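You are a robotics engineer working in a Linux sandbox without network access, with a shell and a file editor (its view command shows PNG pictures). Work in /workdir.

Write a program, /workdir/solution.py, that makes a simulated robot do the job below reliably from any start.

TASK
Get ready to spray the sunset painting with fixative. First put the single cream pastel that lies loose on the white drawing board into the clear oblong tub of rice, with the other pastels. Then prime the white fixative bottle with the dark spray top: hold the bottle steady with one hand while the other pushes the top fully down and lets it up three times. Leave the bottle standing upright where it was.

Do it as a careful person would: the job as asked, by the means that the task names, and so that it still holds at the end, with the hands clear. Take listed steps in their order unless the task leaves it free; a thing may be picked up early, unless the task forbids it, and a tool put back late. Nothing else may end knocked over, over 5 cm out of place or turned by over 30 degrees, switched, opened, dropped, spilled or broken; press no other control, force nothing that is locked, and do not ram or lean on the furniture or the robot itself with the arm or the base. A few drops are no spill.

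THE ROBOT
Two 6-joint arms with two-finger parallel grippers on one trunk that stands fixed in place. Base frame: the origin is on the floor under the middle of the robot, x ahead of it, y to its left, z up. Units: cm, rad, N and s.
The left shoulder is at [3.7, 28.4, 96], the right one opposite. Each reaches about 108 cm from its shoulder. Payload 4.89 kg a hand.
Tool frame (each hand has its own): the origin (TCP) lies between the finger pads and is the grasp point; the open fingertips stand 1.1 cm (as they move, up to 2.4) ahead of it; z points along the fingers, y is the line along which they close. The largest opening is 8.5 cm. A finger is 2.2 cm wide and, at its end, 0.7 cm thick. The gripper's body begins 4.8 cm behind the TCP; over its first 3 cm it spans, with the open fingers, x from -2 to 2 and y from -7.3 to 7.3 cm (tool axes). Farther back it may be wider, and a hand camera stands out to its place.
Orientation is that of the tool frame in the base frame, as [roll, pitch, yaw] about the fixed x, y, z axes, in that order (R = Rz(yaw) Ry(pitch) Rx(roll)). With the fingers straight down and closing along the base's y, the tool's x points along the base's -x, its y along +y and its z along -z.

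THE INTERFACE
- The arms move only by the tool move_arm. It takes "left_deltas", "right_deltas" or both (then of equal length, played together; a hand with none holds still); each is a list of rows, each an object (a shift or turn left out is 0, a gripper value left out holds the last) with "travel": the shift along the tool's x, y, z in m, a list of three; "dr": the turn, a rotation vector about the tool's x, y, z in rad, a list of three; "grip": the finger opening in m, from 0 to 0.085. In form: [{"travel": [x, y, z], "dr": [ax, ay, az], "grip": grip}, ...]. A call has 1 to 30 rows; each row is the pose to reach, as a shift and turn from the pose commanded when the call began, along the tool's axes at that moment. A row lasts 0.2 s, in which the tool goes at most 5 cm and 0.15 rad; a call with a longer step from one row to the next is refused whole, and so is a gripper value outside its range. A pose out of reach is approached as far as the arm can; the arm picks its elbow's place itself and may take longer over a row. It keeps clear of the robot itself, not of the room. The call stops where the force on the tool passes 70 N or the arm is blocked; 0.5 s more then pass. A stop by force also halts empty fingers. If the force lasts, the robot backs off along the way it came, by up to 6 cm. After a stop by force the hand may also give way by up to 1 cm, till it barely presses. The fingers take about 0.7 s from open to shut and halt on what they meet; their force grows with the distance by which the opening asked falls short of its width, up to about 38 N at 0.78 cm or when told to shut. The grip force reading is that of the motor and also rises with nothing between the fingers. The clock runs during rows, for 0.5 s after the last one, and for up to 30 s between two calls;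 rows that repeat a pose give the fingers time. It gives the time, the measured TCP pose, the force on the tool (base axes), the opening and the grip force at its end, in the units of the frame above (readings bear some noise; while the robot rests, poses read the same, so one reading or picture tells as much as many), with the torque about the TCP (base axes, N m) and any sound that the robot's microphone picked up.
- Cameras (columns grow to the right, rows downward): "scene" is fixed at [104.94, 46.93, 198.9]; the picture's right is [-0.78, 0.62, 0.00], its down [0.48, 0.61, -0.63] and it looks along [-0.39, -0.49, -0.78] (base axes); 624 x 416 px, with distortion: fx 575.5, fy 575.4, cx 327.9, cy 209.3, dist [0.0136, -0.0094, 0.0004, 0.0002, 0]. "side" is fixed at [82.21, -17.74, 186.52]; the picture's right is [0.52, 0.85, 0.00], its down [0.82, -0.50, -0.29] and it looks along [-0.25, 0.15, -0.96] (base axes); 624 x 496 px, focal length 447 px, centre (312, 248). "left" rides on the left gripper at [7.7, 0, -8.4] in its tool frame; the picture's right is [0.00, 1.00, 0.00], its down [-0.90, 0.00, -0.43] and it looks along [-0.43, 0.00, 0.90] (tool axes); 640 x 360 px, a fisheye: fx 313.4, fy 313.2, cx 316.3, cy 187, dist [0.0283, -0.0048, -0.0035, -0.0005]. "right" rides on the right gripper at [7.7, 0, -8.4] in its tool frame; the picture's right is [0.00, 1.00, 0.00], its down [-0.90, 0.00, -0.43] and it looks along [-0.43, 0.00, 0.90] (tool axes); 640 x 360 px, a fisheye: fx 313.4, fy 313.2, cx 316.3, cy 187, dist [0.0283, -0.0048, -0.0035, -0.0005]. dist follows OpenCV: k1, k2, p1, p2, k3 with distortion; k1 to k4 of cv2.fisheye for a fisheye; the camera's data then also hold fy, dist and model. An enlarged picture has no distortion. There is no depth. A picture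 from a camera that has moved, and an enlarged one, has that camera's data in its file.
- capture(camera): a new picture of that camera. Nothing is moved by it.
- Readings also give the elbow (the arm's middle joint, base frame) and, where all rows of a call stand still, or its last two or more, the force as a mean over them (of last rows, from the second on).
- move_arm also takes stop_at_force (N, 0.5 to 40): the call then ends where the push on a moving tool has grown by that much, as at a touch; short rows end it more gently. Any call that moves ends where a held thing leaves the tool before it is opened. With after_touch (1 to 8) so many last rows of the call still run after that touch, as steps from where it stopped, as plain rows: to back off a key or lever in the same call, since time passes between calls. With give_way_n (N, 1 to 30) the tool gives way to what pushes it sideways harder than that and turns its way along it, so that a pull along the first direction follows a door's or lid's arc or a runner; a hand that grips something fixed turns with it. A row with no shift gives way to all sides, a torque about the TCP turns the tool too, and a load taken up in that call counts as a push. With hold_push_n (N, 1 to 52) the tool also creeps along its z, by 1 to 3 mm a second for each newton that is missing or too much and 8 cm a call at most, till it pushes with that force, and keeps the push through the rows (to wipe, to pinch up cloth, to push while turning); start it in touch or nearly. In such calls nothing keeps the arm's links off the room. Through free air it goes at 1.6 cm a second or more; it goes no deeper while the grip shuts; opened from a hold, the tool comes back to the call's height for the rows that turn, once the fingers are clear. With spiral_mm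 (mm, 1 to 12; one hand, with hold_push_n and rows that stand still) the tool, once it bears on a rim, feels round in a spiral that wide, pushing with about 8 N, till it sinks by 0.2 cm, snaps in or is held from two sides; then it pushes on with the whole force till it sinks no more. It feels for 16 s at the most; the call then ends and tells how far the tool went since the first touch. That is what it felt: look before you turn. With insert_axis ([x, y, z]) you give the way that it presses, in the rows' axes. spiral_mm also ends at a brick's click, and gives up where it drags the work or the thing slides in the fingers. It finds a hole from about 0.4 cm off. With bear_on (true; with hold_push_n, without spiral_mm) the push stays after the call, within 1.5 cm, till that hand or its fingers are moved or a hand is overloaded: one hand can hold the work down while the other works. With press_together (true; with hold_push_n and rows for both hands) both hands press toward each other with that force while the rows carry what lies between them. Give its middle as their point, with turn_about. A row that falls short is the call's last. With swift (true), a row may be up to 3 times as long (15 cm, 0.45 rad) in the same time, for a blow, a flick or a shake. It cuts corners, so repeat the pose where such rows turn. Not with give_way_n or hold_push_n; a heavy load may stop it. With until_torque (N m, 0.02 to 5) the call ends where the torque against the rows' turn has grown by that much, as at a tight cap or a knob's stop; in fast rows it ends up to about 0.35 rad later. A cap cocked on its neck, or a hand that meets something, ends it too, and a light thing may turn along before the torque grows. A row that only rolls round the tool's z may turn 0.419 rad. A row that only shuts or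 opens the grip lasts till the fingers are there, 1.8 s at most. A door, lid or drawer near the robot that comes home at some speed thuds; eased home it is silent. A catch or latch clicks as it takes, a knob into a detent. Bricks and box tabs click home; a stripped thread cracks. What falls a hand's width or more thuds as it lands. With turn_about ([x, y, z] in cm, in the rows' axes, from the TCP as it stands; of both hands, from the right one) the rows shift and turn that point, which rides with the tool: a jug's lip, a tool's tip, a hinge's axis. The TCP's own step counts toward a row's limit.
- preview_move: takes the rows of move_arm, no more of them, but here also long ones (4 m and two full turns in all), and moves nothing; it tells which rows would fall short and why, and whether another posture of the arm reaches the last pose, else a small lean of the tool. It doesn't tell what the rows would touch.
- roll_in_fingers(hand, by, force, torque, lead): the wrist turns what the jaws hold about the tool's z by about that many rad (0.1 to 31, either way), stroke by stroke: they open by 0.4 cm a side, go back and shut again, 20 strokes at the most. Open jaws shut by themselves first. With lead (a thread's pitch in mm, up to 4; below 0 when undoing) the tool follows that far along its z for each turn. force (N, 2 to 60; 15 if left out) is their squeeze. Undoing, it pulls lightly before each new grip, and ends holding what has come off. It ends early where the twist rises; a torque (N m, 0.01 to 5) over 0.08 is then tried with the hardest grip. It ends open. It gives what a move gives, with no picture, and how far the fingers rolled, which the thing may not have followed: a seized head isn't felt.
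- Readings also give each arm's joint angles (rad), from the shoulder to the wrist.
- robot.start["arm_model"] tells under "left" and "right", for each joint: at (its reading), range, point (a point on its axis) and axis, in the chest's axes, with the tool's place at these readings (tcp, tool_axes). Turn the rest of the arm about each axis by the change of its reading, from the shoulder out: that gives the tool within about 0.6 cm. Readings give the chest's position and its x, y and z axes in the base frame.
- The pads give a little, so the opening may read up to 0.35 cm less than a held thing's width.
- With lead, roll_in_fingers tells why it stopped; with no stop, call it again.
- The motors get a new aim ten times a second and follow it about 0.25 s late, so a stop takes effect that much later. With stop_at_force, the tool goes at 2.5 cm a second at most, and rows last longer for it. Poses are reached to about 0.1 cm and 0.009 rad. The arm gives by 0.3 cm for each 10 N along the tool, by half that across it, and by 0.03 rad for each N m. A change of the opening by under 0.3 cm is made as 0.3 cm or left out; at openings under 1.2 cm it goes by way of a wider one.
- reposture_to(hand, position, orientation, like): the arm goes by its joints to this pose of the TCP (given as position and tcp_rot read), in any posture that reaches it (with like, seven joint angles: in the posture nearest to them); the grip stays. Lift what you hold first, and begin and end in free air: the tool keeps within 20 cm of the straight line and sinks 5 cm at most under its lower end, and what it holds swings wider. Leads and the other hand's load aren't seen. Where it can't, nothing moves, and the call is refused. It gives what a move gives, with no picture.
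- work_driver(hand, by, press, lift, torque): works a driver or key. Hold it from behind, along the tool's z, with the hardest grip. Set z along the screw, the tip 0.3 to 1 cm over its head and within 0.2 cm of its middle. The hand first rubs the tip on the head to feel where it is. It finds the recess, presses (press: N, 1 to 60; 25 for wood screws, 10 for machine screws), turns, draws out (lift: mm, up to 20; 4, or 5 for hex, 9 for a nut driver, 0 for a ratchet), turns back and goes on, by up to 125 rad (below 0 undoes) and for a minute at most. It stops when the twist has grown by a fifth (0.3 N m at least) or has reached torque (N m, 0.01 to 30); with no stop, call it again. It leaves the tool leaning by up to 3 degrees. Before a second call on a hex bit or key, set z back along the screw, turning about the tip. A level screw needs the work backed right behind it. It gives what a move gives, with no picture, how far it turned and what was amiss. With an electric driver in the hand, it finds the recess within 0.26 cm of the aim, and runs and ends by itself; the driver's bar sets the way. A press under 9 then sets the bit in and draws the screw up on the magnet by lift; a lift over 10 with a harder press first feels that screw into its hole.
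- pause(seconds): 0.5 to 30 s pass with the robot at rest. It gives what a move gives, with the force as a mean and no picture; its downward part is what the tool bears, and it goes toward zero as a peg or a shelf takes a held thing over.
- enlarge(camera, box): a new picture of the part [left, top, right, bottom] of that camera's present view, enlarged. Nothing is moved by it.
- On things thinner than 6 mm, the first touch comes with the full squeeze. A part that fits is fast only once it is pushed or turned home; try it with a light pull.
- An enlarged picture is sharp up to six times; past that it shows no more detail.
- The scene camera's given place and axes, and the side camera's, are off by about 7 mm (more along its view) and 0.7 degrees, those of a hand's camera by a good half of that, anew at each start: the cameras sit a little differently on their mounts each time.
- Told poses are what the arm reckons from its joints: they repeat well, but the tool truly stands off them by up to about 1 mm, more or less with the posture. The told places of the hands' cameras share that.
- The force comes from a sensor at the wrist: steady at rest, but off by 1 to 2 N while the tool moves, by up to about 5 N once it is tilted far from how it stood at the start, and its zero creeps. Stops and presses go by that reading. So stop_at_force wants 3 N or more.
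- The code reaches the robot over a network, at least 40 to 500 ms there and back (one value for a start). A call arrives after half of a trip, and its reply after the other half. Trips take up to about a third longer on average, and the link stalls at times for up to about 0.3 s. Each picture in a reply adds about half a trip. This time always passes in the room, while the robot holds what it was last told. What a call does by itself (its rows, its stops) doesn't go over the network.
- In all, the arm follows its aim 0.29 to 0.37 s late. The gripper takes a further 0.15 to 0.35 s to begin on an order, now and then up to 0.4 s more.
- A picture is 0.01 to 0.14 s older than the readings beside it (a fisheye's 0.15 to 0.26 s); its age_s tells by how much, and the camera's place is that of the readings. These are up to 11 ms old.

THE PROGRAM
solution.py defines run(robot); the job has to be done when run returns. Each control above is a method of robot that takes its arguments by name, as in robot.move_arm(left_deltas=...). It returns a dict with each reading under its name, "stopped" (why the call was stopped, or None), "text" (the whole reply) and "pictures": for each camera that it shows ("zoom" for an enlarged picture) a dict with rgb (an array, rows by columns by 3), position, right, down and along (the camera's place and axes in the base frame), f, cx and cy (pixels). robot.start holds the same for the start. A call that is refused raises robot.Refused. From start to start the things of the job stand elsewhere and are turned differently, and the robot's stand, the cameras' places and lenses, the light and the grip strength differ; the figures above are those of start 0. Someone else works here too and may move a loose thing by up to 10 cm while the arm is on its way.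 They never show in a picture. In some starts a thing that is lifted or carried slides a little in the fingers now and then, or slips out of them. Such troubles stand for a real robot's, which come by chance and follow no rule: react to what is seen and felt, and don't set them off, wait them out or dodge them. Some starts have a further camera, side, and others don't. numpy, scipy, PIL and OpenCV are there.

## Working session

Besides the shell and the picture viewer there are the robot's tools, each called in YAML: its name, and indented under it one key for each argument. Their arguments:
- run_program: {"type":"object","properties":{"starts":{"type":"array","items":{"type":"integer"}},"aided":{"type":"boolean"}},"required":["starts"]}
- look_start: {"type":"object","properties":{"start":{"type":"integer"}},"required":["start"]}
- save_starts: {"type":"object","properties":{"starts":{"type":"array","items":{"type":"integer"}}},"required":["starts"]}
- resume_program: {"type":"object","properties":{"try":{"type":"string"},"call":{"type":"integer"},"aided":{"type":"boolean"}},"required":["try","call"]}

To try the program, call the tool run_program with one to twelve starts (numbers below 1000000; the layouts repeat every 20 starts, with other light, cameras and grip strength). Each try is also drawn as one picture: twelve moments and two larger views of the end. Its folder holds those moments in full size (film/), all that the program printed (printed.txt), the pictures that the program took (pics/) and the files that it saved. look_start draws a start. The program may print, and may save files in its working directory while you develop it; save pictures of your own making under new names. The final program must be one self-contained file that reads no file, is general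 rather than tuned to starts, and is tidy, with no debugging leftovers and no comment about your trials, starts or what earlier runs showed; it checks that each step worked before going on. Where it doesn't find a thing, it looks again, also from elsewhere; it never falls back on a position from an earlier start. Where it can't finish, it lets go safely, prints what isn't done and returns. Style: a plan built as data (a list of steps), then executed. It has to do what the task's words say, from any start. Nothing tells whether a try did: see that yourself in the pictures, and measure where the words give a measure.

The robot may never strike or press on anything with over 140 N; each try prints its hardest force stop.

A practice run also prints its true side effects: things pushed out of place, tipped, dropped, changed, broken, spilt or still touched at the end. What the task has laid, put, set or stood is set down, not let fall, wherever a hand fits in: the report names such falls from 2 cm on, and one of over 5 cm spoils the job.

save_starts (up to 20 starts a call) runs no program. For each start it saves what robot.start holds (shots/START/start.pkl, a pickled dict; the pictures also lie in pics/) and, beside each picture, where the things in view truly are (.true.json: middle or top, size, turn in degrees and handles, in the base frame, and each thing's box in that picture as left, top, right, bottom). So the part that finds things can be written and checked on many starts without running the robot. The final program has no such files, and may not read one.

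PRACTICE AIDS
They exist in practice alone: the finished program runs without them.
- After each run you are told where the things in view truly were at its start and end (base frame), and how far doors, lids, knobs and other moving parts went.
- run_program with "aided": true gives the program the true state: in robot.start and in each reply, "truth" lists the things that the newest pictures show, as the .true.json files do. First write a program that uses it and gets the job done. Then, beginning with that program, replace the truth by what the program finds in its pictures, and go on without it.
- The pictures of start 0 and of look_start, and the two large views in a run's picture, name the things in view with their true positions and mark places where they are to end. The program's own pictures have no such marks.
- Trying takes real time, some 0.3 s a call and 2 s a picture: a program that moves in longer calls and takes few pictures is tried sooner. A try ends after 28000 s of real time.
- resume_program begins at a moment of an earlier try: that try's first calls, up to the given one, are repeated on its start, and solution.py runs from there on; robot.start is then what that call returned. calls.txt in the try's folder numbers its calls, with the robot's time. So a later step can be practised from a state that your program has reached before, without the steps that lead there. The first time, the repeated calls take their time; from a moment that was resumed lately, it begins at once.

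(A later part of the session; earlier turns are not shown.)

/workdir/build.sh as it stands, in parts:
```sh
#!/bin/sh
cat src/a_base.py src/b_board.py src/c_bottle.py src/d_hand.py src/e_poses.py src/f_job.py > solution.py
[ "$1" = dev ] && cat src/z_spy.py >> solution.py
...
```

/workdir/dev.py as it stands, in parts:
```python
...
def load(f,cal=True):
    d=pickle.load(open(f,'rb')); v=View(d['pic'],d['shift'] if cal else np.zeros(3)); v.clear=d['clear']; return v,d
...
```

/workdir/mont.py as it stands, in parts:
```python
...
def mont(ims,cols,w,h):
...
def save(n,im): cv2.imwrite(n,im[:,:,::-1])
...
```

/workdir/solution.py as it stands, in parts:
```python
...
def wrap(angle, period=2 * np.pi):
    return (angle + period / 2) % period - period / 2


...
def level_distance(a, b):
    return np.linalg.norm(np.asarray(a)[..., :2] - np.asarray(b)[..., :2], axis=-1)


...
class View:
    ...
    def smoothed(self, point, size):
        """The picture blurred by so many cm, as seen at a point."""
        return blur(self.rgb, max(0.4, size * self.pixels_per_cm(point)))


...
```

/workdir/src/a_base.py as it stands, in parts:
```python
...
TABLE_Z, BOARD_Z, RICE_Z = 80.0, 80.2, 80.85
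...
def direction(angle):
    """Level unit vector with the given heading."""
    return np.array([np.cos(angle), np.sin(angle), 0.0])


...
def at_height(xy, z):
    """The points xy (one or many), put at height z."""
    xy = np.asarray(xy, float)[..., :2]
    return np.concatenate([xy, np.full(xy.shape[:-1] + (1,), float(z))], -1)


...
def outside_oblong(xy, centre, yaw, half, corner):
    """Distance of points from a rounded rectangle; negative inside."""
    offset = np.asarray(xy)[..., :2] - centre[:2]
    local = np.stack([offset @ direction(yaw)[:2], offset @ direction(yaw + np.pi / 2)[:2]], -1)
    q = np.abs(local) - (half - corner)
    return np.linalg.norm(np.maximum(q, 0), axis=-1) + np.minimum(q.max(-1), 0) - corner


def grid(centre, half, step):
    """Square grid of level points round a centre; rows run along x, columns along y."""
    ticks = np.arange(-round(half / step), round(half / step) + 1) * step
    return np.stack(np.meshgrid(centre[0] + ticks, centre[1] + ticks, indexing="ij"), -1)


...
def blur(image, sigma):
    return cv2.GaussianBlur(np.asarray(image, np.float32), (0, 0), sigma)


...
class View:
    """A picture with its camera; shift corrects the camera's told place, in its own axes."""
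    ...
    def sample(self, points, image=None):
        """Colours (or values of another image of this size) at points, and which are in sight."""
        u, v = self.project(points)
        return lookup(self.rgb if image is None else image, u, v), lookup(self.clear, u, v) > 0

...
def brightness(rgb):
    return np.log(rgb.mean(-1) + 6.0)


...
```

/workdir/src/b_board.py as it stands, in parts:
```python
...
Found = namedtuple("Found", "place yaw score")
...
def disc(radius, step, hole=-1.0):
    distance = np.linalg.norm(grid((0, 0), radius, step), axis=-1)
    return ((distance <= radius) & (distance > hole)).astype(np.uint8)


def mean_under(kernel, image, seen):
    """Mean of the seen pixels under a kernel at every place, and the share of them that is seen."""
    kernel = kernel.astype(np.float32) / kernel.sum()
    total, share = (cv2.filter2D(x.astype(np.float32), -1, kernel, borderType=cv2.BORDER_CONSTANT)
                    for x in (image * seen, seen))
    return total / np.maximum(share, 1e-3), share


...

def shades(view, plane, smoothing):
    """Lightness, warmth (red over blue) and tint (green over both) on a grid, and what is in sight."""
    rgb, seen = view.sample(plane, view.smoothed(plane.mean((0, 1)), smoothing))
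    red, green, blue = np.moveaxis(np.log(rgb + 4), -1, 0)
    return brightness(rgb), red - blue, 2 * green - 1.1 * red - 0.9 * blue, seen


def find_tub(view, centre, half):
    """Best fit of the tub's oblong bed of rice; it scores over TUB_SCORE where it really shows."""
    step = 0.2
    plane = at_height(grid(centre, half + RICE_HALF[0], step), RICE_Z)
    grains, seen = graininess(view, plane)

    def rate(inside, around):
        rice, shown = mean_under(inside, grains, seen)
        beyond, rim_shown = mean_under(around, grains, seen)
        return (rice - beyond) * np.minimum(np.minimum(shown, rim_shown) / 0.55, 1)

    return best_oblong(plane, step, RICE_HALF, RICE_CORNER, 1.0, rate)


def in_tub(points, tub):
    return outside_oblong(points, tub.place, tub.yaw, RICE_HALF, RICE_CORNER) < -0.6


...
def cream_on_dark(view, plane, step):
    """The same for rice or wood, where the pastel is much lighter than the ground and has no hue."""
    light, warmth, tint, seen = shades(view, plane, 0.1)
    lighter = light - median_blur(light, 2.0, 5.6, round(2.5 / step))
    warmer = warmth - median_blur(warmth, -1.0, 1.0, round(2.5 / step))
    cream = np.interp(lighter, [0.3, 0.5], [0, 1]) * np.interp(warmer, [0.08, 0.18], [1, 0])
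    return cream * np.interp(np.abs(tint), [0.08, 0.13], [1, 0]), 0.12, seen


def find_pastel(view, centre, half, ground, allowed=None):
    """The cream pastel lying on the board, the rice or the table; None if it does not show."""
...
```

```bash
cd /workdir && ls runs/015_start101 runs/015_start101/pics runs/015_start105/pics && head -40 runs/015_start101/calls.txt | cut -c1-200; cat mont.py; cat dev.py | head -60
```

```text
runs/015_start101:
calls.txt
film
film.png
pics
printed.txt
solution.py

runs/015_start101/pics:
000_left.json
000_left.png
000_right.json
000_right.png
000_scene.json
000_scene.png
000_side.json
000_side.png
002_right.json
002_right.png
005_zoom.json
005_zoom.png
006_zoom.json
006_zoom.png
009_zoom.json
009_zoom.png
011_zoom.json
011_zoom.png
012_zoom.json
012_zoom.png
015_zoom.json
015_zoom.png
017_zoom.json
017_zoom.png
018_zoom.json
018_zoom.png
021_zoom.json
021_zoom.png
031_zoom.json
031_zoom.png
041_zoom.json
041_zoom.png
046_left.json
046_left.png
050_left.json
050_left.png
052_left.json
052_left.png
054_left.json
054_left.png
058_right.json
058_right.png
102_left.json
102_left.png

runs/015_start105/pics:
000_left.json
000_left.png
000_right.json
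000_right.png
000_scene.json
000_scene.png
000_side.json
000_side.png
002_right.json
002_right.png
005_zoom.json
005_zoom.png
006_zoom.json
006_zoom.png
009_zoom.json
009_zoom.png
019_zoom.json
019_zoom.png
030_zoom.json
030_zoom.png
032_zoom.json
032_zoom.png
033_zoom.json
033_zoom.png
036_zoom.json
036_zoom.png
039_zoom.json
039_zoom.png
042_zoom.json
042_zoom.png
045_zoom.json
045_zoom.png
051_left.json
051_left.png
055_left.json
055_left.png
057_left.json
057_left.png
059_left.json
059_left.png
068_left.json
068_left.png
070_left.json
070_left.png
074_left.json
074_left.png
076_right.json
076_right.png
120_left.json
120_left.png
127_left.json
127_left.png
129_left.json
129_left.png
1 4.5 s move_arm
2 4.5 s capture
3 7.0 s move_arm
4 7.1 s enlarge
5 8.0 s enlarge
6 13.3 s move_arm
7 13.4 s enlarge
8 16.4 s move_arm
9 16.5 s enlarge
10 17.3 s enlarge
11 22.8 s move_arm
12 22.9 s enlarge
13 26.0 s move_arm
14 26.0 s enlarge
15 26.9 s enlarge
16 32.1 s move_arm
17 32.2 s enlarge
18 33.3 s move_arm
19 36.8 s move_arm
20 38.8 s move_arm
21 39.7 s move_arm
22 41.6 s move_arm
23 43.0 s move_arm
24 45.7 s move_arm
25 45.7 s enlarge
26 46.7 s move_arm
27 49.9 s move_arm
28 53.8 s move_arm
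29 55.3 s move_arm
30 57.0 s move_arm
31 57.8 s move_arm
32 61.7 s move_arm
33 61.7 s enlarge
34 63.1 s move_arm
35 66.7 s move_arm
36 68.4 s move_arm
37 68.5 s capture
38 71.3 s move_arm
39 73.4 s move_arm
40 73.4 s capture
import pickle,numpy as np,cv2,sys
def mont(ims,cols,w,h):
    out=[]
    for im,lab in ims:
        s=min(w/im.shape[1],h/im.shape[0])
        r=cv2.resize(im,None,fx=s,fy=s,interpolation=cv2.INTER_AREA if s<1 else cv2.INTER_CUBIC)
        c=np.zeros((h,w,3),np.uint8); c[:min(h,r.shape[0]),:min(w,r.shape[1])]=r[:h,:w]
        cv2.putText(c,lab,(4,16),0,0.55,(255,255,0),2); out.append(c)
    while len(out)%cols: out.append(np.zeros((h,w,3),np.uint8))
    return np.vstack([np.hstack(out[i:i+cols]) for i in range(0,len(out),cols)])
def save(n,im): cv2.imwrite(n,im[:,:,::-1])
if __name__=='__main__':
    D=[pickle.load(open(f'shots/{s}/start.pkl','rb')) for s in range(20)]
    for c in ['scene','left','right','side']:
        save(f'v/all_{c}.png',mont([(d['pictures'][c]['rgb'],str(i)) for i,d in enumerate(D) if c in d['pictures']],4,480,320 if c in('scene','side') else 270))
import pickle,json,glob,time,sys,os
for f in ['a_base','b_board','c_bottle','d_hand','e_poses','f_job']:
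    if os.path.exists(f'src/{f}.py'): exec(open(f'src/{f}.py').read())
from mont import mont,save
np.set_printoptions(precision=2,suppress=True,linewidth=200)
def load(f,cal=True):
    d=pickle.load(open(f,'rb')); v=View(d['pic'],d['shift'] if cal else np.zeros(3)); v.clear=d['clear']; return v,d
def truth(s):
    T={}
    for f in glob.glob(f'shots/{s}/pics/*.true.json'):
        for t in json.load(open(f))['things']: T[t['name']]=t
    return T
class Fake:
    def __init__(s,d): s.start=d
def hands(d):
    r=Fake(d); rd=dict(d); return Hand(r,'left',rd),Hand(r,'right',rd)
```

View /workdir/runs/015_start101/film.png

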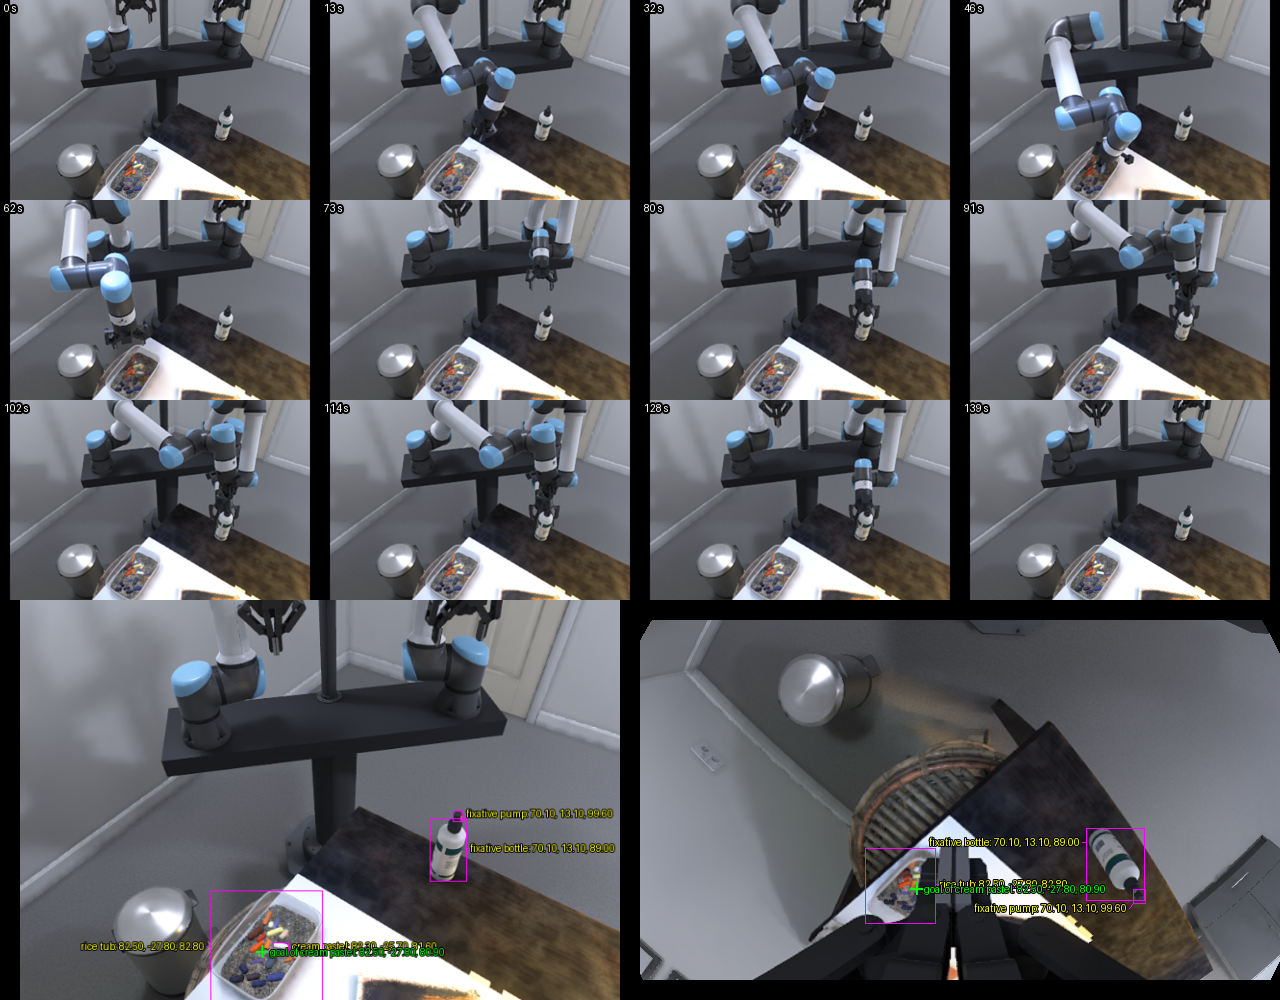

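View /workdir/runs/015_start105/film.png

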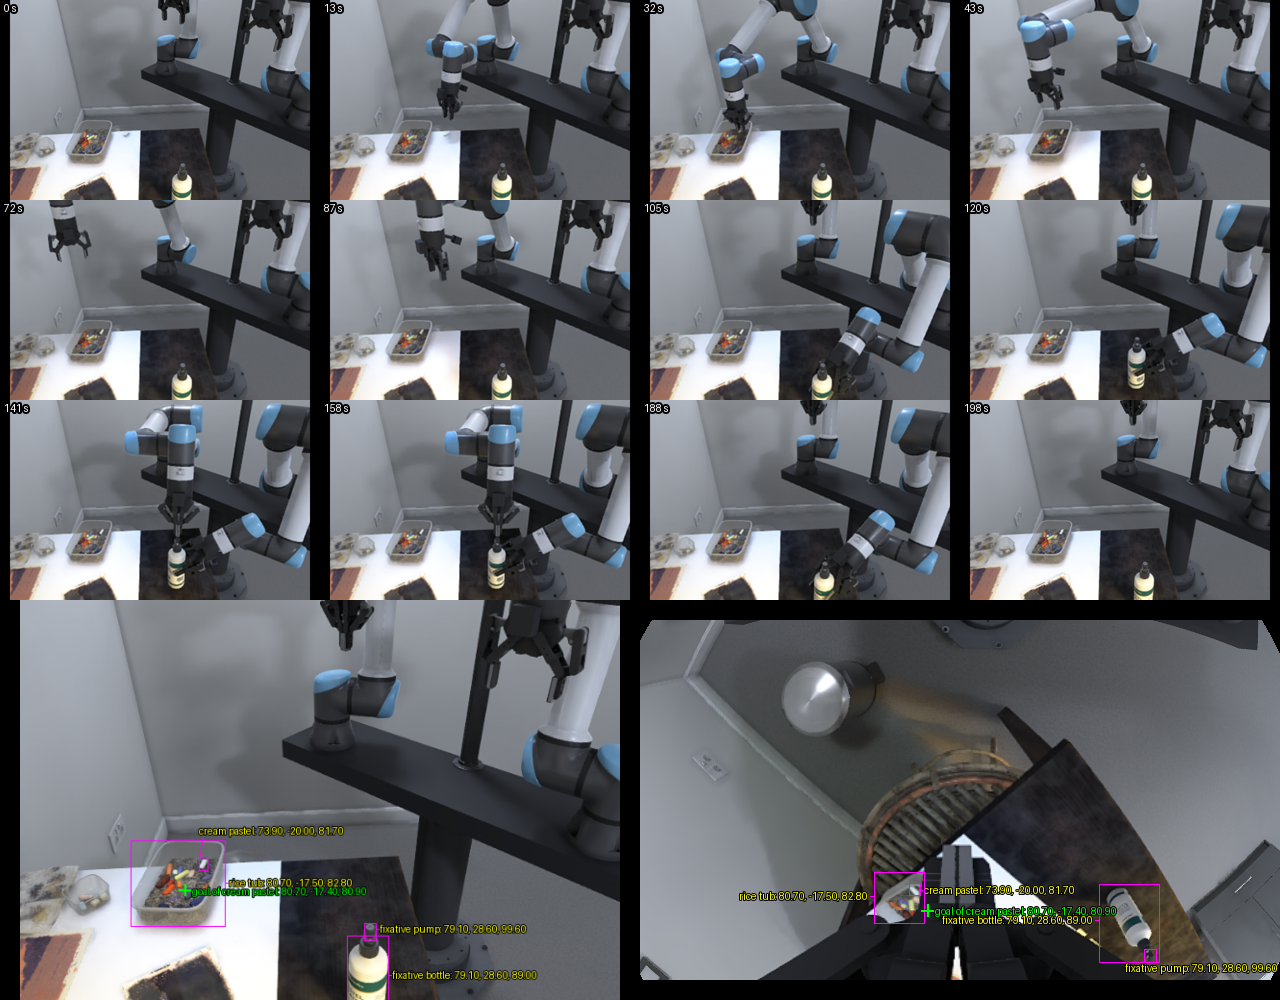

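```bash
cd /workdir && python - <<'E'
import cv2,numpy as np
from mont import mont,save
L=[('runs/015_start101/pics/%s_zoom.png'%n,'101 '+n) for n in('005','009','015','021')]+[('runs/015_start105/pics/%s_zoom.png'%n,'105 '+n) for n in('019','030','032','033')]
save('v/miss.png',mont([(cv2.imread(f)[:,:,::-1],l) for f,l in L],4,480,400))
E
cat runs/015_start101/pics/009_zoom.json; cat runs/015_start101/pics/002_right.json; cat src/z_spy.py; ls; ls runs
```

```text
{"position": [66.05, -5.85, 94.26], "right": [0.9131, 0.4079, -0.0019], "down": [0.2647, -0.5892, 0.7634], "along": [0.3104, -0.6975, -0.6459], "f": 845.1, "cx": 325.7, "cy": 451.0, "age_s": 0.21}{"position": [46.09, -18.79, 126.01], "right": [-0.0002, 1.0, -0.0019], "down": [0.2312, 0.0019, 0.9729], "along": [0.9729, -0.0002, -0.2312], "f": 313.4, "cx": 316.3, "cy": 187.0, "fy": 313.2, "dist": [0.0283, -0.0048, -0.0035, -0.0005], "model": "fisheye", "age_s": 0.214}

# ---- development only
import pickle, time as _time
_log = open('log.txt', 'w', buffering=1)
np.set_printoptions(precision=2, suppress=True, linewidth=200)
def _w(*a): print(*a, file=_log)
class Spy:
    def __init__(s, r):
        s._r = r; s.start = r.start; s.Refused = r.Refused; s.n = 0; s.truth = {t['name']: t for t in r.start.get('truth', [])}
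    def __getattr__(s, n):
        f = getattr(s._r, n)
        def g(**k):
            o = f(**k); s.n += 1
            for t in o.get('truth', []) or []: s.truth[t['name']] = t
            if n == 'move_arm':
                h = 'left' if 'left_deltas' in k else 'right'
                extra = [f'{a}:{o[a]}' for a in o if not a.startswith(('left_', 'right_', 'chest', 'left j', 'right j', 'stopped')) and a not in ('t', 'text', 'pictures', 'truth')]
                _w('     ', s.n, o['t'], h[0], o[h + '_position'], o[h + '_contact_force'], o[h + '_grip_width'], o[h + '_grip_force'], (o['stopped'] or '')[:150], *extra)
            else: _w('     ', s.n, n, k)
            return o
        return g
_spy = None
def _trace(name, thing=None):
    f = globals()[name]
    def g(*a, **k):
        t = _time.process_time(); o = f(*a, **k); s = o
        if isinstance(o, np.ndarray) and o.ndim > 1: s = f'{len(o)} first {o[:1]}'
        if isinstance(o, Found):
            s = f'{o.place} {np.degrees(o.yaw):.0f} ({o.score:.2f})'
            if thing in _spy.truth: T = _spy.truth[thing]; s += f' err {o.place[:2] - T["centre"][:2]} {np.degrees(wrap(o.yaw - np.radians(T["yaw"]), np.pi)):.0f}'
        if isinstance(o, Pinch): s = f'{o.position} h {np.degrees(o.heading):.0f} lean {np.degrees(o.lean):.0f} open {o.opening:.1f} w {o.width}'
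        _w('   ', name, s, f'[{_time.process_time() - t:.1f}s]'); return o
    globals()[name] = g
for _n in [('find_tub', 'rice tub'), ('find_pastel', 'cream pastel'), ('find_bottle', 'fixative bottle'), ('camera_shift',), ('choose_grasp',), ('choose_laying',), ('bare_table',), ('find_nozzle','fixative bottle'), ('safe_aim',), ('same_as_mapped',), ('find_board',)]: _trace(*_n)
_view_of = Hand.view_of
def _keep(self, picture):
    v = _view_of(self, picture)
    pickle.dump(dict(pic=picture, truth=dict(_spy.truth), shift=self.shift, tcp=self.position, axes=self.axes, opening=self.opening, clear=v.clear), open(f'v{_spy.n:03d}{self.name[0]}.pkl', 'wb')); return v
Hand.view_of = _keep
def _step(step):
    def g(job):
        _w('##', step.name)
        try: step.action(job)
        except Exception as e: _w('!!', type(e).__name__, e); raise
    return Step(step.name, g)
PLAN = [_step(s) for s in PLAN]
_run = run
def run(robot):
    global _spy
    _spy = Spy(robot); pickle.dump(robot.start, open('start.pkl', 'wb')); _run(_spy)
build.sh
dev.py
fing.py
geo.py
lib0.py
mont.py
o1.py
pics
prof.py
runs
shots
show.py
solution.py
solution_dev_backup.py
src
start0
t2.py
t3.py
t4.py
t5.py
t6.py
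t7.py
t8.py
t_bot.py
tab.py
v
xhead.py
002_start1
003_start14
004_start20
004_start21
004_start22
004_start23
004_start24
004_start25
004_start26
004_start27
004_start29
004_start30
005_start21
005_start23
005_start28
006_start31
006_start32
006_start33
006_start34
006_start35
006_start36
006_start37
006_start38
006_start39
006_start42
006_start45
006_start50
007_start31
008_start31
009_start31
010_start31
011_start31
012_start31
012_start33
012_start35
012_start36
012_start45
012_start46
013_start55
013_start60
013_start61
013_start62
013_start63
013_start64
013_start67
013_start68
013_start69
013_start70
013_start71
013_start72
014_start80
014_start81
014_start82
014_start83
014_start84
014_start87
014_start89
014_start92
014_start93
014_start96
014_start97
015_start100
015_start101
015_start102
015_start103
015_start104
015_start105
015_start106
015_start107
015_start108
015_start109
015_start110
015_start111
```

View /workdir/v/miss.png

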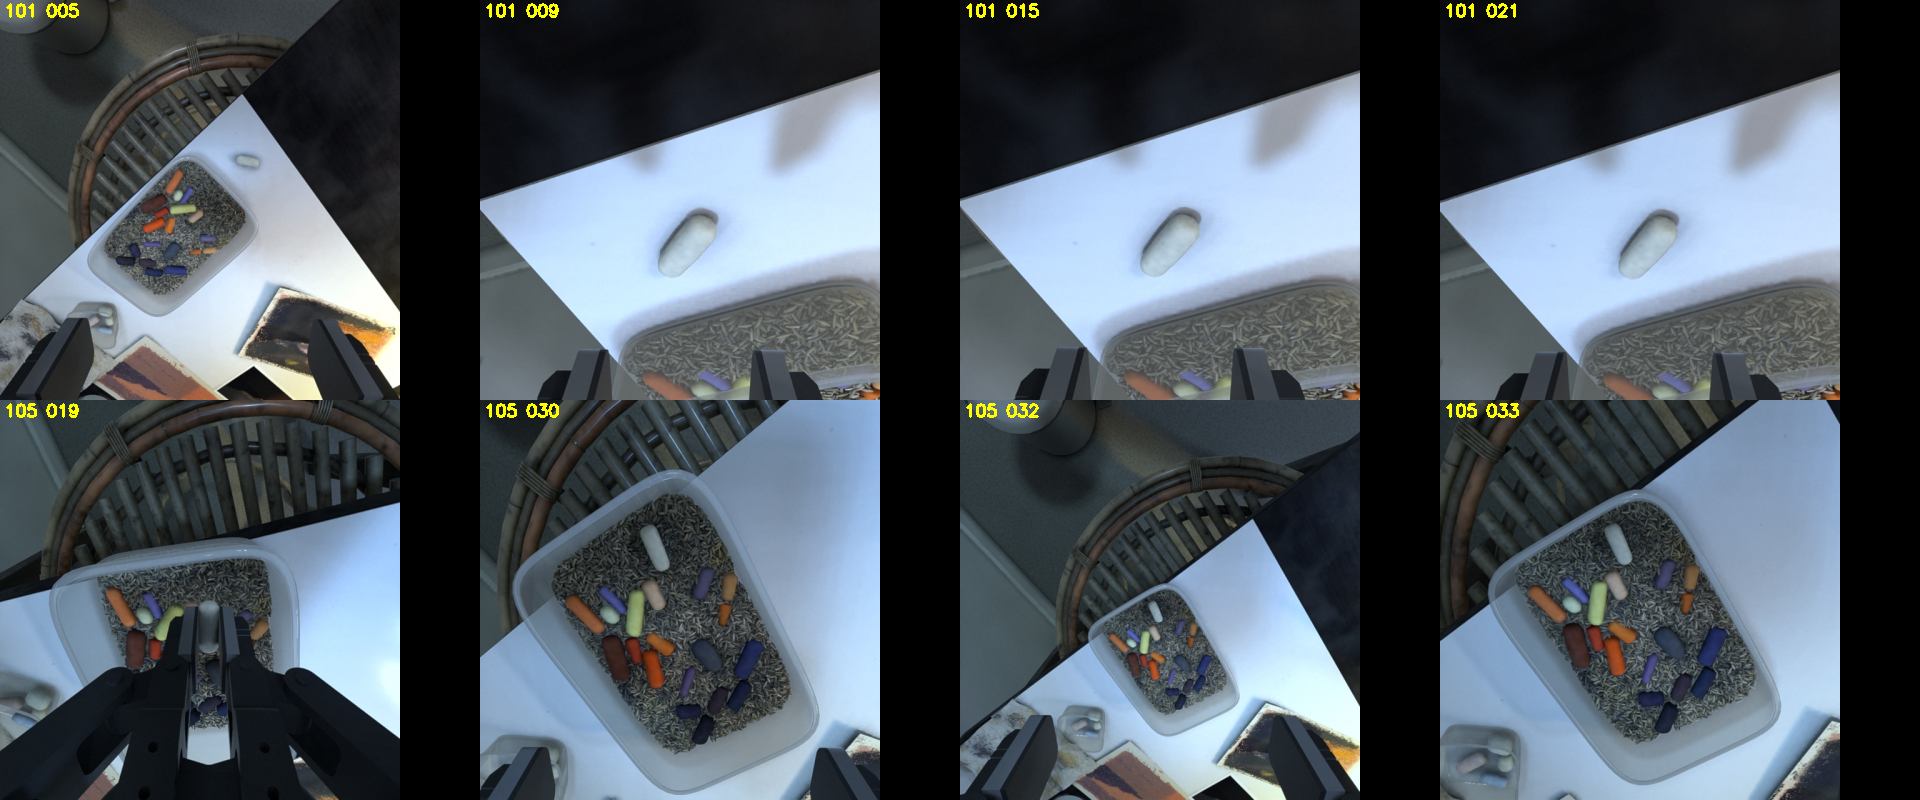

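```bash
cd /workdir && cat t7.py | head -70; echo ------; cat t8.py | head -50; ls runs/013_start55 | head -30; ls runs/*/v*.pkl | wc -l; ls runs/*/*/v*.pkl | wc -l; nproc
```

```text
exec(open('dev.py').read())
def fn(view, bottle, mode, W=28):
    degrees, heights = np.arange(0, 360, 2), np.arange(1.0, 12.8, 0.1)
    label = np.zeros((len(heights), len(degrees)))
    for start, end, bottom, top, dark in LABEL:
        label[np.ix_((bottom <= heights) & (heights <= top), (degrees - start) % 360 <= end - start)] = dark
    facing, window = heading_of(view.position - bottle), np.arange(-W, W+1)
    round_it = np.array([direction(facing + np.radians(2 * column)) for column in window])
    grey, seen = view.sample(bottle + BOTTLE_RADIUS * round_it + heights[:, None, None] * UP, view.smoothed(bottle+7*UP,0.04).mean(-1))
    rows = seen.all(1)
    if rows.mean() < 0.6: return 0,0,0
    def pattern(darkness):
        darkness = blur(darkness, 2)
        return darkness - darkness.mean(1, keepdims=True)
    g=grey[rows]
    if mode==0: d=1 - g / (np.percentile(g, 88, axis=0) + 1)
    else: d=1-g/(ndimage.grey_closing(g,(27,1))+1)
    if mode==2:
        keep=heights[rows]<9.7
    else: keep=np.ones(len(d),bool)
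    shown = pattern(d[keep])
    scores = np.array([likeness(shown, pattern(label[rows][keep].take(window + column, 1, mode="wrap"))) for column in range(len(degrees))])
    b=np.argmax(scores); far=np.abs(wrap(degrees-degrees[b],360))>40
    return wrap(facing - np.radians(degrees[b])), scores[b], scores[b]-scores[far].max()
data=[]
for d in sorted(glob.glob('runs/0[01]*_*')):
    fs=sorted(glob.glob(d+'/v*l.pkl'))
    if len(fs)<4: continue
    for f in fs[2:]:
        v,D=load(f); T=D['truth']['fixative bottle']; c=find_bottle([v],np.array(T['centre']),1).place
        dist=level_distance(v.position,c)
        if dist>33: continue
        data.append((v,c,T['yaw'],dist,f))
def fn(v,c,mode):
    f=find_nozzle(v,c); return f.yaw,f.score,0
for mode in (0,):
    R=np.array([(lambda r:(abs(np.degrees(wrap(r[0]-np.radians(y+180)))),r[1],r[2],dist))(fn(v,c,mode)) for v,c,y,dist,f in data])
    for lo,hi in ((25,33),(16,25),(0,16)):
        k=R[(R[:,3]>lo)&(R[:,3]<=hi)]; g=k[k[:,0]<12]; b=k[k[:,0]>=12]
        print(mode,lo,'good',len(g),np.percentile(g[:,1],[0,10,50]),np.percentile(g[:,2],[0,10,50]),'bad',len(b),b[:,1:3].max(0) if len(b) else '')
------
import glob,re,sys,numpy as np
for d in sorted(glob.glob(sys.argv[1])):
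    try: log=open(d+'/log.txt').read()
    except: continue
    out=[]
    for part in log.split('## ')[1:]:
        if part.startswith('push the top'):
            rows=[(eval(m[0]),eval(m[1])) for m in re.findall(r' r (\[.*?\]) (\[.*?\])',part)]
            z=[r[0][2] for r in rows]; f=[r[1][2] for r in rows]
            out.append(f'z0 {z[1]:.2f} low {min(z):.2f} ({z[1]-min(z):.2f}) F {max(f):4.1f} n{len(z)-3} up {z[-1]-z[1]:.1f}|')
    print(d[5:],*out)
calls.txt
film
film.png
log.txt
pics
printed.txt
solution.py
start.pkl
v000l.pkl
v000r.pkl
v002r.pkl
v004r.pkl
v005r.pkl
v007r.pkl
v015r.pkl
v023r.pkl
v027l.pkl
v030l.pkl
v032l.pkl
v034l.pkl
v041l.pkl
v043l.pkl
v046r.pkl
v081l.pkl
v083l.pkl
779
0
2ls: cannot access 'runs/*/*/v*.pkl': No such file or directory
```

```bash
cd /workdir && cat > t9.py <<'E'
exec(open('dev.py').read())
from PIL import Image
def pic(f):
    d=json.load(open(f+'.json')); d['rgb']=np.array(Image.open(f+'.png').convert('RGB')); return d
out=[]
for f,c,g in [('runs/015_start101/pics/005_zoom',(71.9,-18.6),BOARD_Z),('runs/015_start101/pics/009_zoom',(71.9,-18.6),BOARD_Z),('runs/015_start101/pics/021_zoom',(71.9,-18.6),BOARD_Z),('runs/015_start105/pics/030_zoom',(73.9,-20),RICE_Z),('runs/015_start105/pics/032_zoom',(73.9,-20),RICE_Z)]:
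    v=View(pic(f)); c=np.array(c); step=.1
    plane=at_height(grid(c,7,step),g+.55)
    cue=cream_on_board if g==BOARD_Z else cream_on_dark
    cream,doubt,seen=cue(v,plane,step)
    l,w,t,_=shades(v,plane,0.06 if g==BOARD_Z else 0.1)
    rgb,_=v.sample(plane)
    PASTEL_SCORE=-9
    r=find_pastel(v,c,4,g)
    i=np.round((r.place[:2]-plane[0,0,:2])/step).astype(int)
    print(f,r,'doubt',np.broadcast_to(doubt,cream.shape)[tuple(i)],'more',mean_under(disc(2.9, step, hole=2.0), cream, seen)[0][tuple(i)])
    ins=outside_oblong(plane,r.place,r.yaw,np.array([1.55,.6]),.45)
    for nm,m in(('in',ins<-.1),('around',(ins>.8)&(ins<1.5))):
        print('   ',nm,'rgb',np.median(rgb[m],0),'l',np.percentile(l[m],[10,50,90]),'w',np.percentile(w[m],[10,50,90]),'t',np.percentile(t[m],[10,50,90]).round(3))
    g3=lambda a:np.repeat(np.clip(a*255,0,255).astype(np.uint8)[...,None],3,-1)
    out+= [(rgb.astype(np.uint8),f[9:17]+f[-8:-5]),(g3(cream),'cream'),(g3((t-np.median(t))*4+.5),'tint'),(g3((w-np.median(w))*1.5+.5),'warm')]
save('v/miss2.png',mont(out,4,280,280))
E
python t9.py
```

```text
runs/015_start101/pics/005_zoom Found(place=array([ 72. , -18.7,  80.2]), yaw=np.float64(1.466076571675237), score=0.8903642892837524) doubt 0.0 more 0.0018253195
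    in rgb [154.25 167.31 173.84] l [5.03 5.14 5.18] w [-0.17 -0.13 -0.09] t [0.04 0.05 0.06]
    around rgb [168.   184.8  211.36] l [5.25 5.27 5.32] w [-0.29 -0.24 -0.2 ] t [-0.02 -0.01 -0.01]
runs/015_start101/pics/009_zoom Found(place=array([ 68.4, -15.4,  80.2]), yaw=np.float64(-0.13962634015954567), score=3.0466871831508275e-17) doubt 0.0 more -1.167753e-17
    in rgb [26.95 31.38 39.55] l [3.35 3.65 5.34] w [-0.37 -0.29 -0.19] t [-0.06 -0.02 -0.  ]
    around rgb [27.91 32.16 40.82] l [2.97 3.68 5.45] w [-0.38 -0.27 -0.25] t [-0.1  -0.01  0.05]
runs/015_start101/pics/021_zoom Found(place=array([ 71.8, -18.6,  80.2]), yaw=np.float64(1.466076571675237), score=0.8390994071960449) doubt 0.0 more 0.019131849
    in rgb [170.99 191.74 204.7 ] l [5.03 5.27 5.32] w [-0.19 -0.18 -0.1 ] t [0.06 0.07 0.07]
    around rgb [189.88 217.88 253.97] l [5.39 5.42 5.44] w [-0.3  -0.28 -0.26] t [0.01 0.01 0.03]
runs/015_start105/pics/030_zoom Found(place=array([ 74.2 , -19.7 ,  80.85]), yaw=np.float64(0.4886921905584125), score=0.43239715695381165) doubt 0.12 more 0.0002129213
    in rgb [115.69 130.75 137.01] l [4.68 4.89 4.96] w [-0.18 -0.17 -0.15] t [0.09 0.1  0.11]
    around rgb [43.87 48.46 48.77] l [3.71 3.97 4.35] w [-0.16 -0.07  0.02] t [0.04 0.1  0.13]
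runs/015_start105/pics/032_zoom Found(place=array([ 74.3 , -19.6 ,  80.85]), yaw=np.float64(0.4886921905584125), score=0.4333270788192749) doubt 0.12 more 0.004156447
    in rgb [135.38 156.76 168.75] l [4.63 5.05 5.15] w [-0.24 -0.22 -0.2 ] t [0.09 0.09 0.1 ]
    around rgb [53.07 60.7  63.45] l [3.9  4.2  4.77] w [-0.24 -0.16 -0.01] t [0.03 0.09 0.12]
```

View /workdir/v/miss2.png

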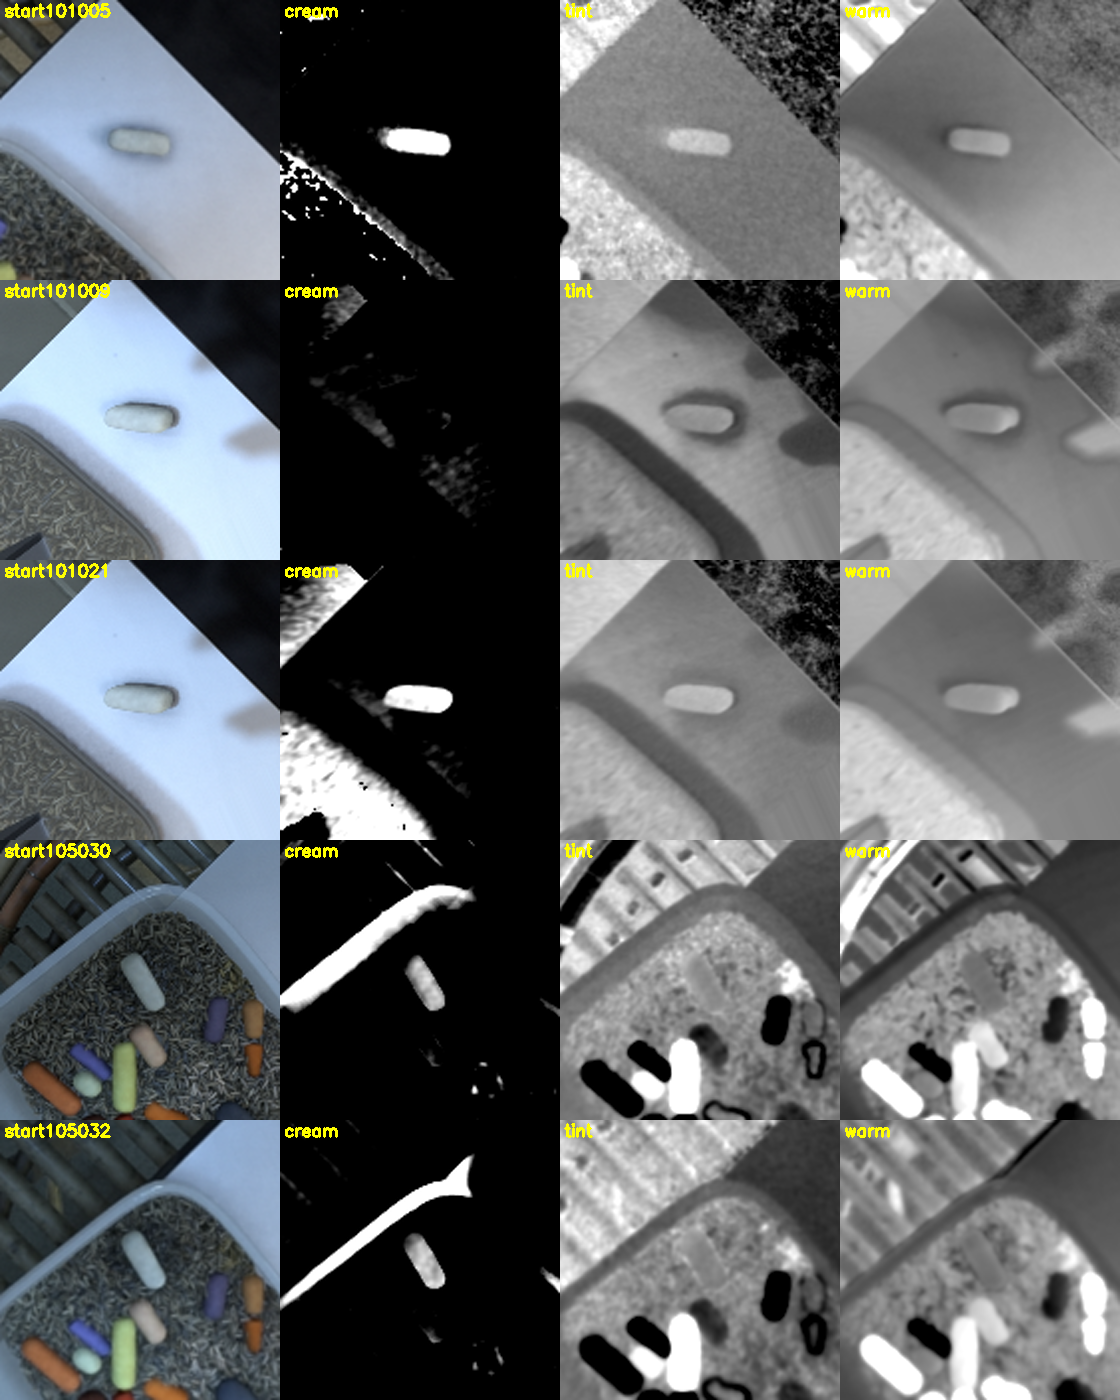

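```bash
cd /workdir && cat > mkset.py <<'E'
exec(open('dev.py').read())
import re
S=[]
for d in sorted(glob.glob('runs/0[01]*_*')):
    if not os.path.exists(d+'/log.txt'): continue
    for f in sorted(glob.glob(d+'/v*r.pkl')):
        v,D=load(f)
        if D['pic'].get('model')=='fisheye' or D['opening']<1.8 or 'cream pastel' not in D['truth']: continue
        T=D['truth']['cream pastel']; c=np.array(T['centre'])
        if c[2]<80 or c[2]>82.3: continue
        ring=c+np.array([direction(a)*2.5 for a in np.arange(8)*np.pi/4])
        if not v.sample(ring)[1].all(): continue
        S.append(dict(f=f,pic=dict(D['pic'],rgb=np.asarray(D['pic']['rgb'],np.uint8)),shift=D['shift'],clear=v.clear,c=c,yaw=T['yaw'],tub=D['truth'].get('rice tub'),dist=np.linalg.norm(c-v.position)))
from PIL import Image
def pic(f):
    d=json.load(open(f+'.json')); d['rgb']=np.array(Image.open(f+'.png').convert('RGB')); return d
for s,ns,c,y,tub in [(101,('005','009','015','021'),(71.9,-18.6,80.7),-96,dict(centre=[82.5,-27.8,82.8],yaw=-41)),(105,('030','032','033'),(73.9,-20,81.7),31,dict(centre=[80.7,-17.5,82.8],yaw=39))]:
    for n in ns:
        f=f'runs/015_start{s}/pics/{n}_zoom'; p=pic(f); v=View(p)
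        S.append(dict(f=f,pic=p,shift=np.zeros(3),clear=v.clear,c=np.array(c),yaw=y,tub=tub,dist=np.linalg.norm(np.array(c)-v.position)))
pickle.dump(S,open('set.pkl','wb'))
print(len(S),sum(s['c'][2]<81.2 for s in S))
R=[]
for s in S:
    v=View(s['pic'],s['shift']); plane=at_height(grid(s['c'],4,.1),s['c'][2])
    l,w,t,seen=shades(v,plane,.08); rgb=v.sample(plane)[0]
    ins=outside_oblong(plane,s['c'],np.radians(s['yaw']),np.array([1.55,.6]),.45)
    i=ins<-.25; o=(ins>.8)&(ins<2)
    L=brightness(v.rgb); lg=np.log(blur(v.rgb,1)+4); tt=2*lg[...,1]-1.1*lg[...,0]-.9*lg[...,2]
    ok=(blur(v.rgb.max(-1),1)<245); wh=ok&(L>np.percentile(L[ok],97)-.25)
    R.append((s['c'][2]>81.2,s['dist'],np.median(t[i]),np.median(t[o]),np.median(tt[wh]),np.mean(rgb[i].max(-1)>245),np.mean(rgb[o].max(-1)>245),np.median(w[i])-np.median(w[o]),np.median(l[i])-np.median(l[o])))
R=np.array(R,float); np.set_printoptions(precision=3)
P=[0,5,25,50,75,95,100]
for k,nm in((0,'board'),(1,'rice')):
    r=R[R[:,0]==k]; print(nm,len(r))
    for lab,x in(('tint',r[:,2]),('tint-around',r[:,2]-r[:,3]),('tint-white',r[:,2]-r[:,4]),('white',r[:,4]),('burnt in',r[:,5]),('burnt around',r[:,6]),('warm',r[:,7]),('light',r[:,8])): print('  ',lab.ljust(13),np.percentile(x,P))
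E
python mkset.py
```

```text
183 139
board 139
   tint          [-0.052 -0.043 -0.012  0.005  0.019  0.055  0.065]
   tint-around   [-0.     0.049  0.06   0.064  0.067  0.071  0.082]
   tint-white    [0.02  0.031 0.037 0.05  0.058 0.069 0.079]
   white         [-0.109 -0.096 -0.06  -0.041 -0.027 -0.011  0.02 ]
   burnt in      [0. 0. 0. 0. 0. 0. 0.]
   burnt around  [0.    0.    0.    0.    0.    0.079 0.943]
   warm          [0.009 0.051 0.099 0.119 0.135 0.154 0.179]
   light         [-0.28  -0.2   -0.144 -0.12  -0.103 -0.055  0.102]
rice 44
   tint          [-0.056 -0.039 -0.004  0.011  0.029  0.09   0.099]
   tint-around   [-0.017 -0.013  0.01   0.015  0.022  0.029  0.04 ]
   tint-white    [0.043 0.044 0.049 0.056 0.062 0.074 0.082]
   white         [-0.104 -0.088 -0.062 -0.047 -0.032  0.039  0.05 ]
   burnt in      [0. 0. 0. 0. 0. 0. 0.]
   burnt around  [0. 0. 0. 0. 0. 0. 0.]
   warm          [-0.201 -0.178 -0.137 -0.113 -0.091 -0.063 -0.043]
   light         [0.534 0.598 0.679 0.741 0.792 0.845 0.87 ]
```

```bash
cd /workdir && cp solution.py solution_v1.py && cp -r src src_v1 && python - <<'E'
p='src/b_board.py'; s=open(p).read()
old=s[s.index('def shades('):s.index('def find_tub(')]
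new='''def shades(view, plane, smoothing):
    """Lightness, warmth (red over blue) and tint (green over both) on a grid, and what is in sight.

    The tint is reckoned from that of the picture's white; burnt-out parts count as white.
    """
    image = view.smoothed(plane.mean((0, 1)), smoothing)
    red, green, blue = np.moveaxis(np.log(image + 4), -1, 0)
    light, tint = brightness(image), 2 * green - 1.1 * red - 0.9 * blue
    sound = image.max(-1) < 247
    white = sound & (light > np.percentile(light[sound], 97) - 0.25)
    tint = np.where(sound, tint - np.median(tint[white]), 0)
    values, seen = view.sample(plane, np.dstack([light, red - blue, tint]))
    return *np.moveaxis(values, -1, 0), seen


'''
s=s.replace(old,new)
s=s.replace("return cream * np.interp(np.abs(tint), [0.08, 0.13], [1, 0]), 0.12, seen","return cream * np.interp(np.abs(tint - 0.055), [0.06, 0.11], [1, 0]), 0.12, seen")
open(p,'w').write(s)
E
python --version; cat > t10.py <<'E'
import sys,pickle,numpy as np,cv2
cv2.setNumThreads(1)
G={}
d=sys.argv[1]
for f in ['a_base','b_board']: exec(open(f'{d}/{f}.py').read(),G)
G['PASTEL_SCORE']=-9
globals().update({k:v for k,v in G.items() if k[0]!='_'})
S=pickle.load(open('set.pkl','rb'))
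np.set_printoptions(precision=2,suppress=True,linewidth=200)
modes=sys.argv[2].split(',')
for mode in modes:
    R=[]; rng=np.random.default_rng(1)
    for s in S:
        rgb=s['pic']['rgb'].astype(np.float32); v=View(s['pic'],s['shift'])
        if mode!='plain':
            rgb=rgb*np.exp(rng.normal(0,.03,3))
        if mode.startswith('b'):
            top=np.median(v.sample(at_height(grid(s['c'],4,.2),80.2),rgb)[0].max(-1)) if s['c'][2]<81.2 else np.percentile(rgb.max(-1),90)
            rgb=rgb*float(mode[1:])/top
        v=View(dict(s['pic'],rgb=np.clip(rgb,0,255).round()),s['shift']); v.clear=s['clear']
        rice=s['c'][2]>81.2
        al=None
        if rice and s['tub']:
            tub=Found(np.array(s['tub']['centre']),np.radians(s['tub']['yaw']),1); al=lambda p:in_tub(p,tub)
        r=find_pastel(v,s['c'],6 if rice else 4,RICE_Z if rice else BOARD_Z,al)
        R.append((rice,r.score,level_distance(r.place,s['c']),abs(np.degrees(wrap(r.yaw-np.radians(s['yaw']),np.pi)))))
        if mode=='plain' and r.score<.62: print('     low',s['f'],np.array(R[-1],float))
    R=np.array(R,float)
    for k,nm in((0,'board'),(1,'rice')):
        r=R[R[:,0]==k]; ok=r[:,1]>.55
        print(d,mode,nm,'found',ok.sum(),'/',len(r),'score',np.percentile(r[:,1],[0,5,25,50]),'err',np.percentile(r[ok,2],[50,95,100]),'yaw',np.percentile(r[ok,3],[50,95,100]),flush=True)
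E
(python t10.py src_v1 plain,cast,b255,b275,b300 > o_old.txt 2>&1 &) ; python t10.py src plain,cast,b255,b275,b300 > o_new.txt 2>&1; sleep 5; cat o_old.txt o_new.txt
```

```text
Python 3.13.15
     low runs/005_start28/v004r.pkl [0.  0.5 0.3 2. ]
     low runs/005_start28/v005r.pkl [0.   0.58 0.2  0.  ]
     low runs/005_start28/v007r.pkl [0.   0.6  0.41 4.  ]
     low runs/015_start101/pics/009_zoom [ 0.    0.    4.74 88.  ]
     low runs/015_start101/pics/015_zoom [0.   0.53 0.14 0.  ]
     low runs/015_start105/pics/030_zoom [1.   0.43 0.42 3.  ]
     low runs/015_start105/pics/032_zoom [1.   0.43 0.57 3.  ]
     low runs/015_start105/pics/033_zoom [1.   0.37 0.57 3.  ]
src_v1 plain board found 136 / 139 score [0.   0.72 0.82 0.86] err [0.2  0.42 0.61] yaw [1. 4. 4.]
src_v1 plain rice found 41 / 44 score [0.37 0.46 0.71 0.74] err [0.2  0.45 0.58] yaw [1. 3. 9.]
src_v1 cast board found 135 / 139 score [0.   0.64 0.81 0.85] err [0.2  0.42 0.61] yaw [1. 4. 4.]
src_v1 cast rice found 30 / 44 score [-0.11 -0.02  0.5   0.68] err [0.17 0.36 0.58] yaw [1.5  3.55 4.  ]
src_v1 b255 board found 22 / 139 score [-0.1   0.02  0.16  0.27] err [0.28 0.53 0.54] yaw [1. 4. 6.]
src_v1 b255 rice found 30 / 44 score [-0.11 -0.02  0.48  0.69] err [0.17 0.36 0.58] yaw [1.5  3.55 4.  ]
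src_v1 b275 board found 7 / 139 score [-0.1  -0.02  0.01  0.18] err [0.2  0.53 0.61] yaw [2. 4. 4.]
src_v1 b275 rice found 31 / 44 score [-0.11 -0.01  0.51  0.69] err [0.2  0.36 0.58] yaw [2.  3.5 4. ]
src_v1 b300 board found 11 / 139 score [-0.14  0.    0.04  0.22] err [0.32 3.05 5.06] yaw [ 4.  47.5 86. ]
src_v1 b300 rice found 30 / 44 score [-0.11 -0.02  0.51  0.68] err [0.17 0.36 0.58] yaw [1.5  3.55 4.  ]
     low runs/005_start28/v004r.pkl [0.  0.5 0.3 2. ]
     low runs/005_start28/v005r.pkl [0.   0.57 0.2  0.  ]
     low runs/005_start28/v007r.pkl [0.   0.6  0.41 0.  ]
src plain board found 138 / 139 score [0.5  0.72 0.82 0.86] err [0.2  0.42 0.61] yaw [1. 4. 4.]
src plain rice found 44 / 44 score [0.63 0.66 0.71 0.75] err [0.22 0.44 0.58] yaw [1.   3.85 9.  ]
src cast board found 138 / 139 score [0.51 0.7  0.81 0.85] err [0.2  0.42 0.61] yaw [1. 4. 4.]
src cast rice found 44 / 44 score [0.63 0.65 0.71 0.75] err [0.22 0.44 0.58] yaw [1.   3.85 9.  ]
src b255 board found 66 / 139 score [0.   0.06 0.29 0.54] err [0.2  0.59 0.89] yaw [ 2.  6. 32.]
src b255 rice found 44 / 44 score [0.63 0.66 0.71 0.75] err [0.22 0.44 0.58] yaw [1.   3.85 9.  ]
src b275 board found 29 / 139 score [0.   0.02 0.08 0.27] err [0.14 0.8  1.02] yaw [ 2.  6. 14.]
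src b275 rice found 44 / 44 score [0.63 0.66 0.72 0.75] err [0.21 0.44 0.58] yaw [1. 3. 9.]
src b300 board found 3 / 139 score [0.   0.   0.03 0.09] err [0.76 1.1  1.14] yaw [ 8.  11.6 12. ]
src b300 rice found 44 / 44 score [0.63 0.66 0.72 0.75] err [0.21 0.44 0.58] yaw [1. 3. 9.]
```

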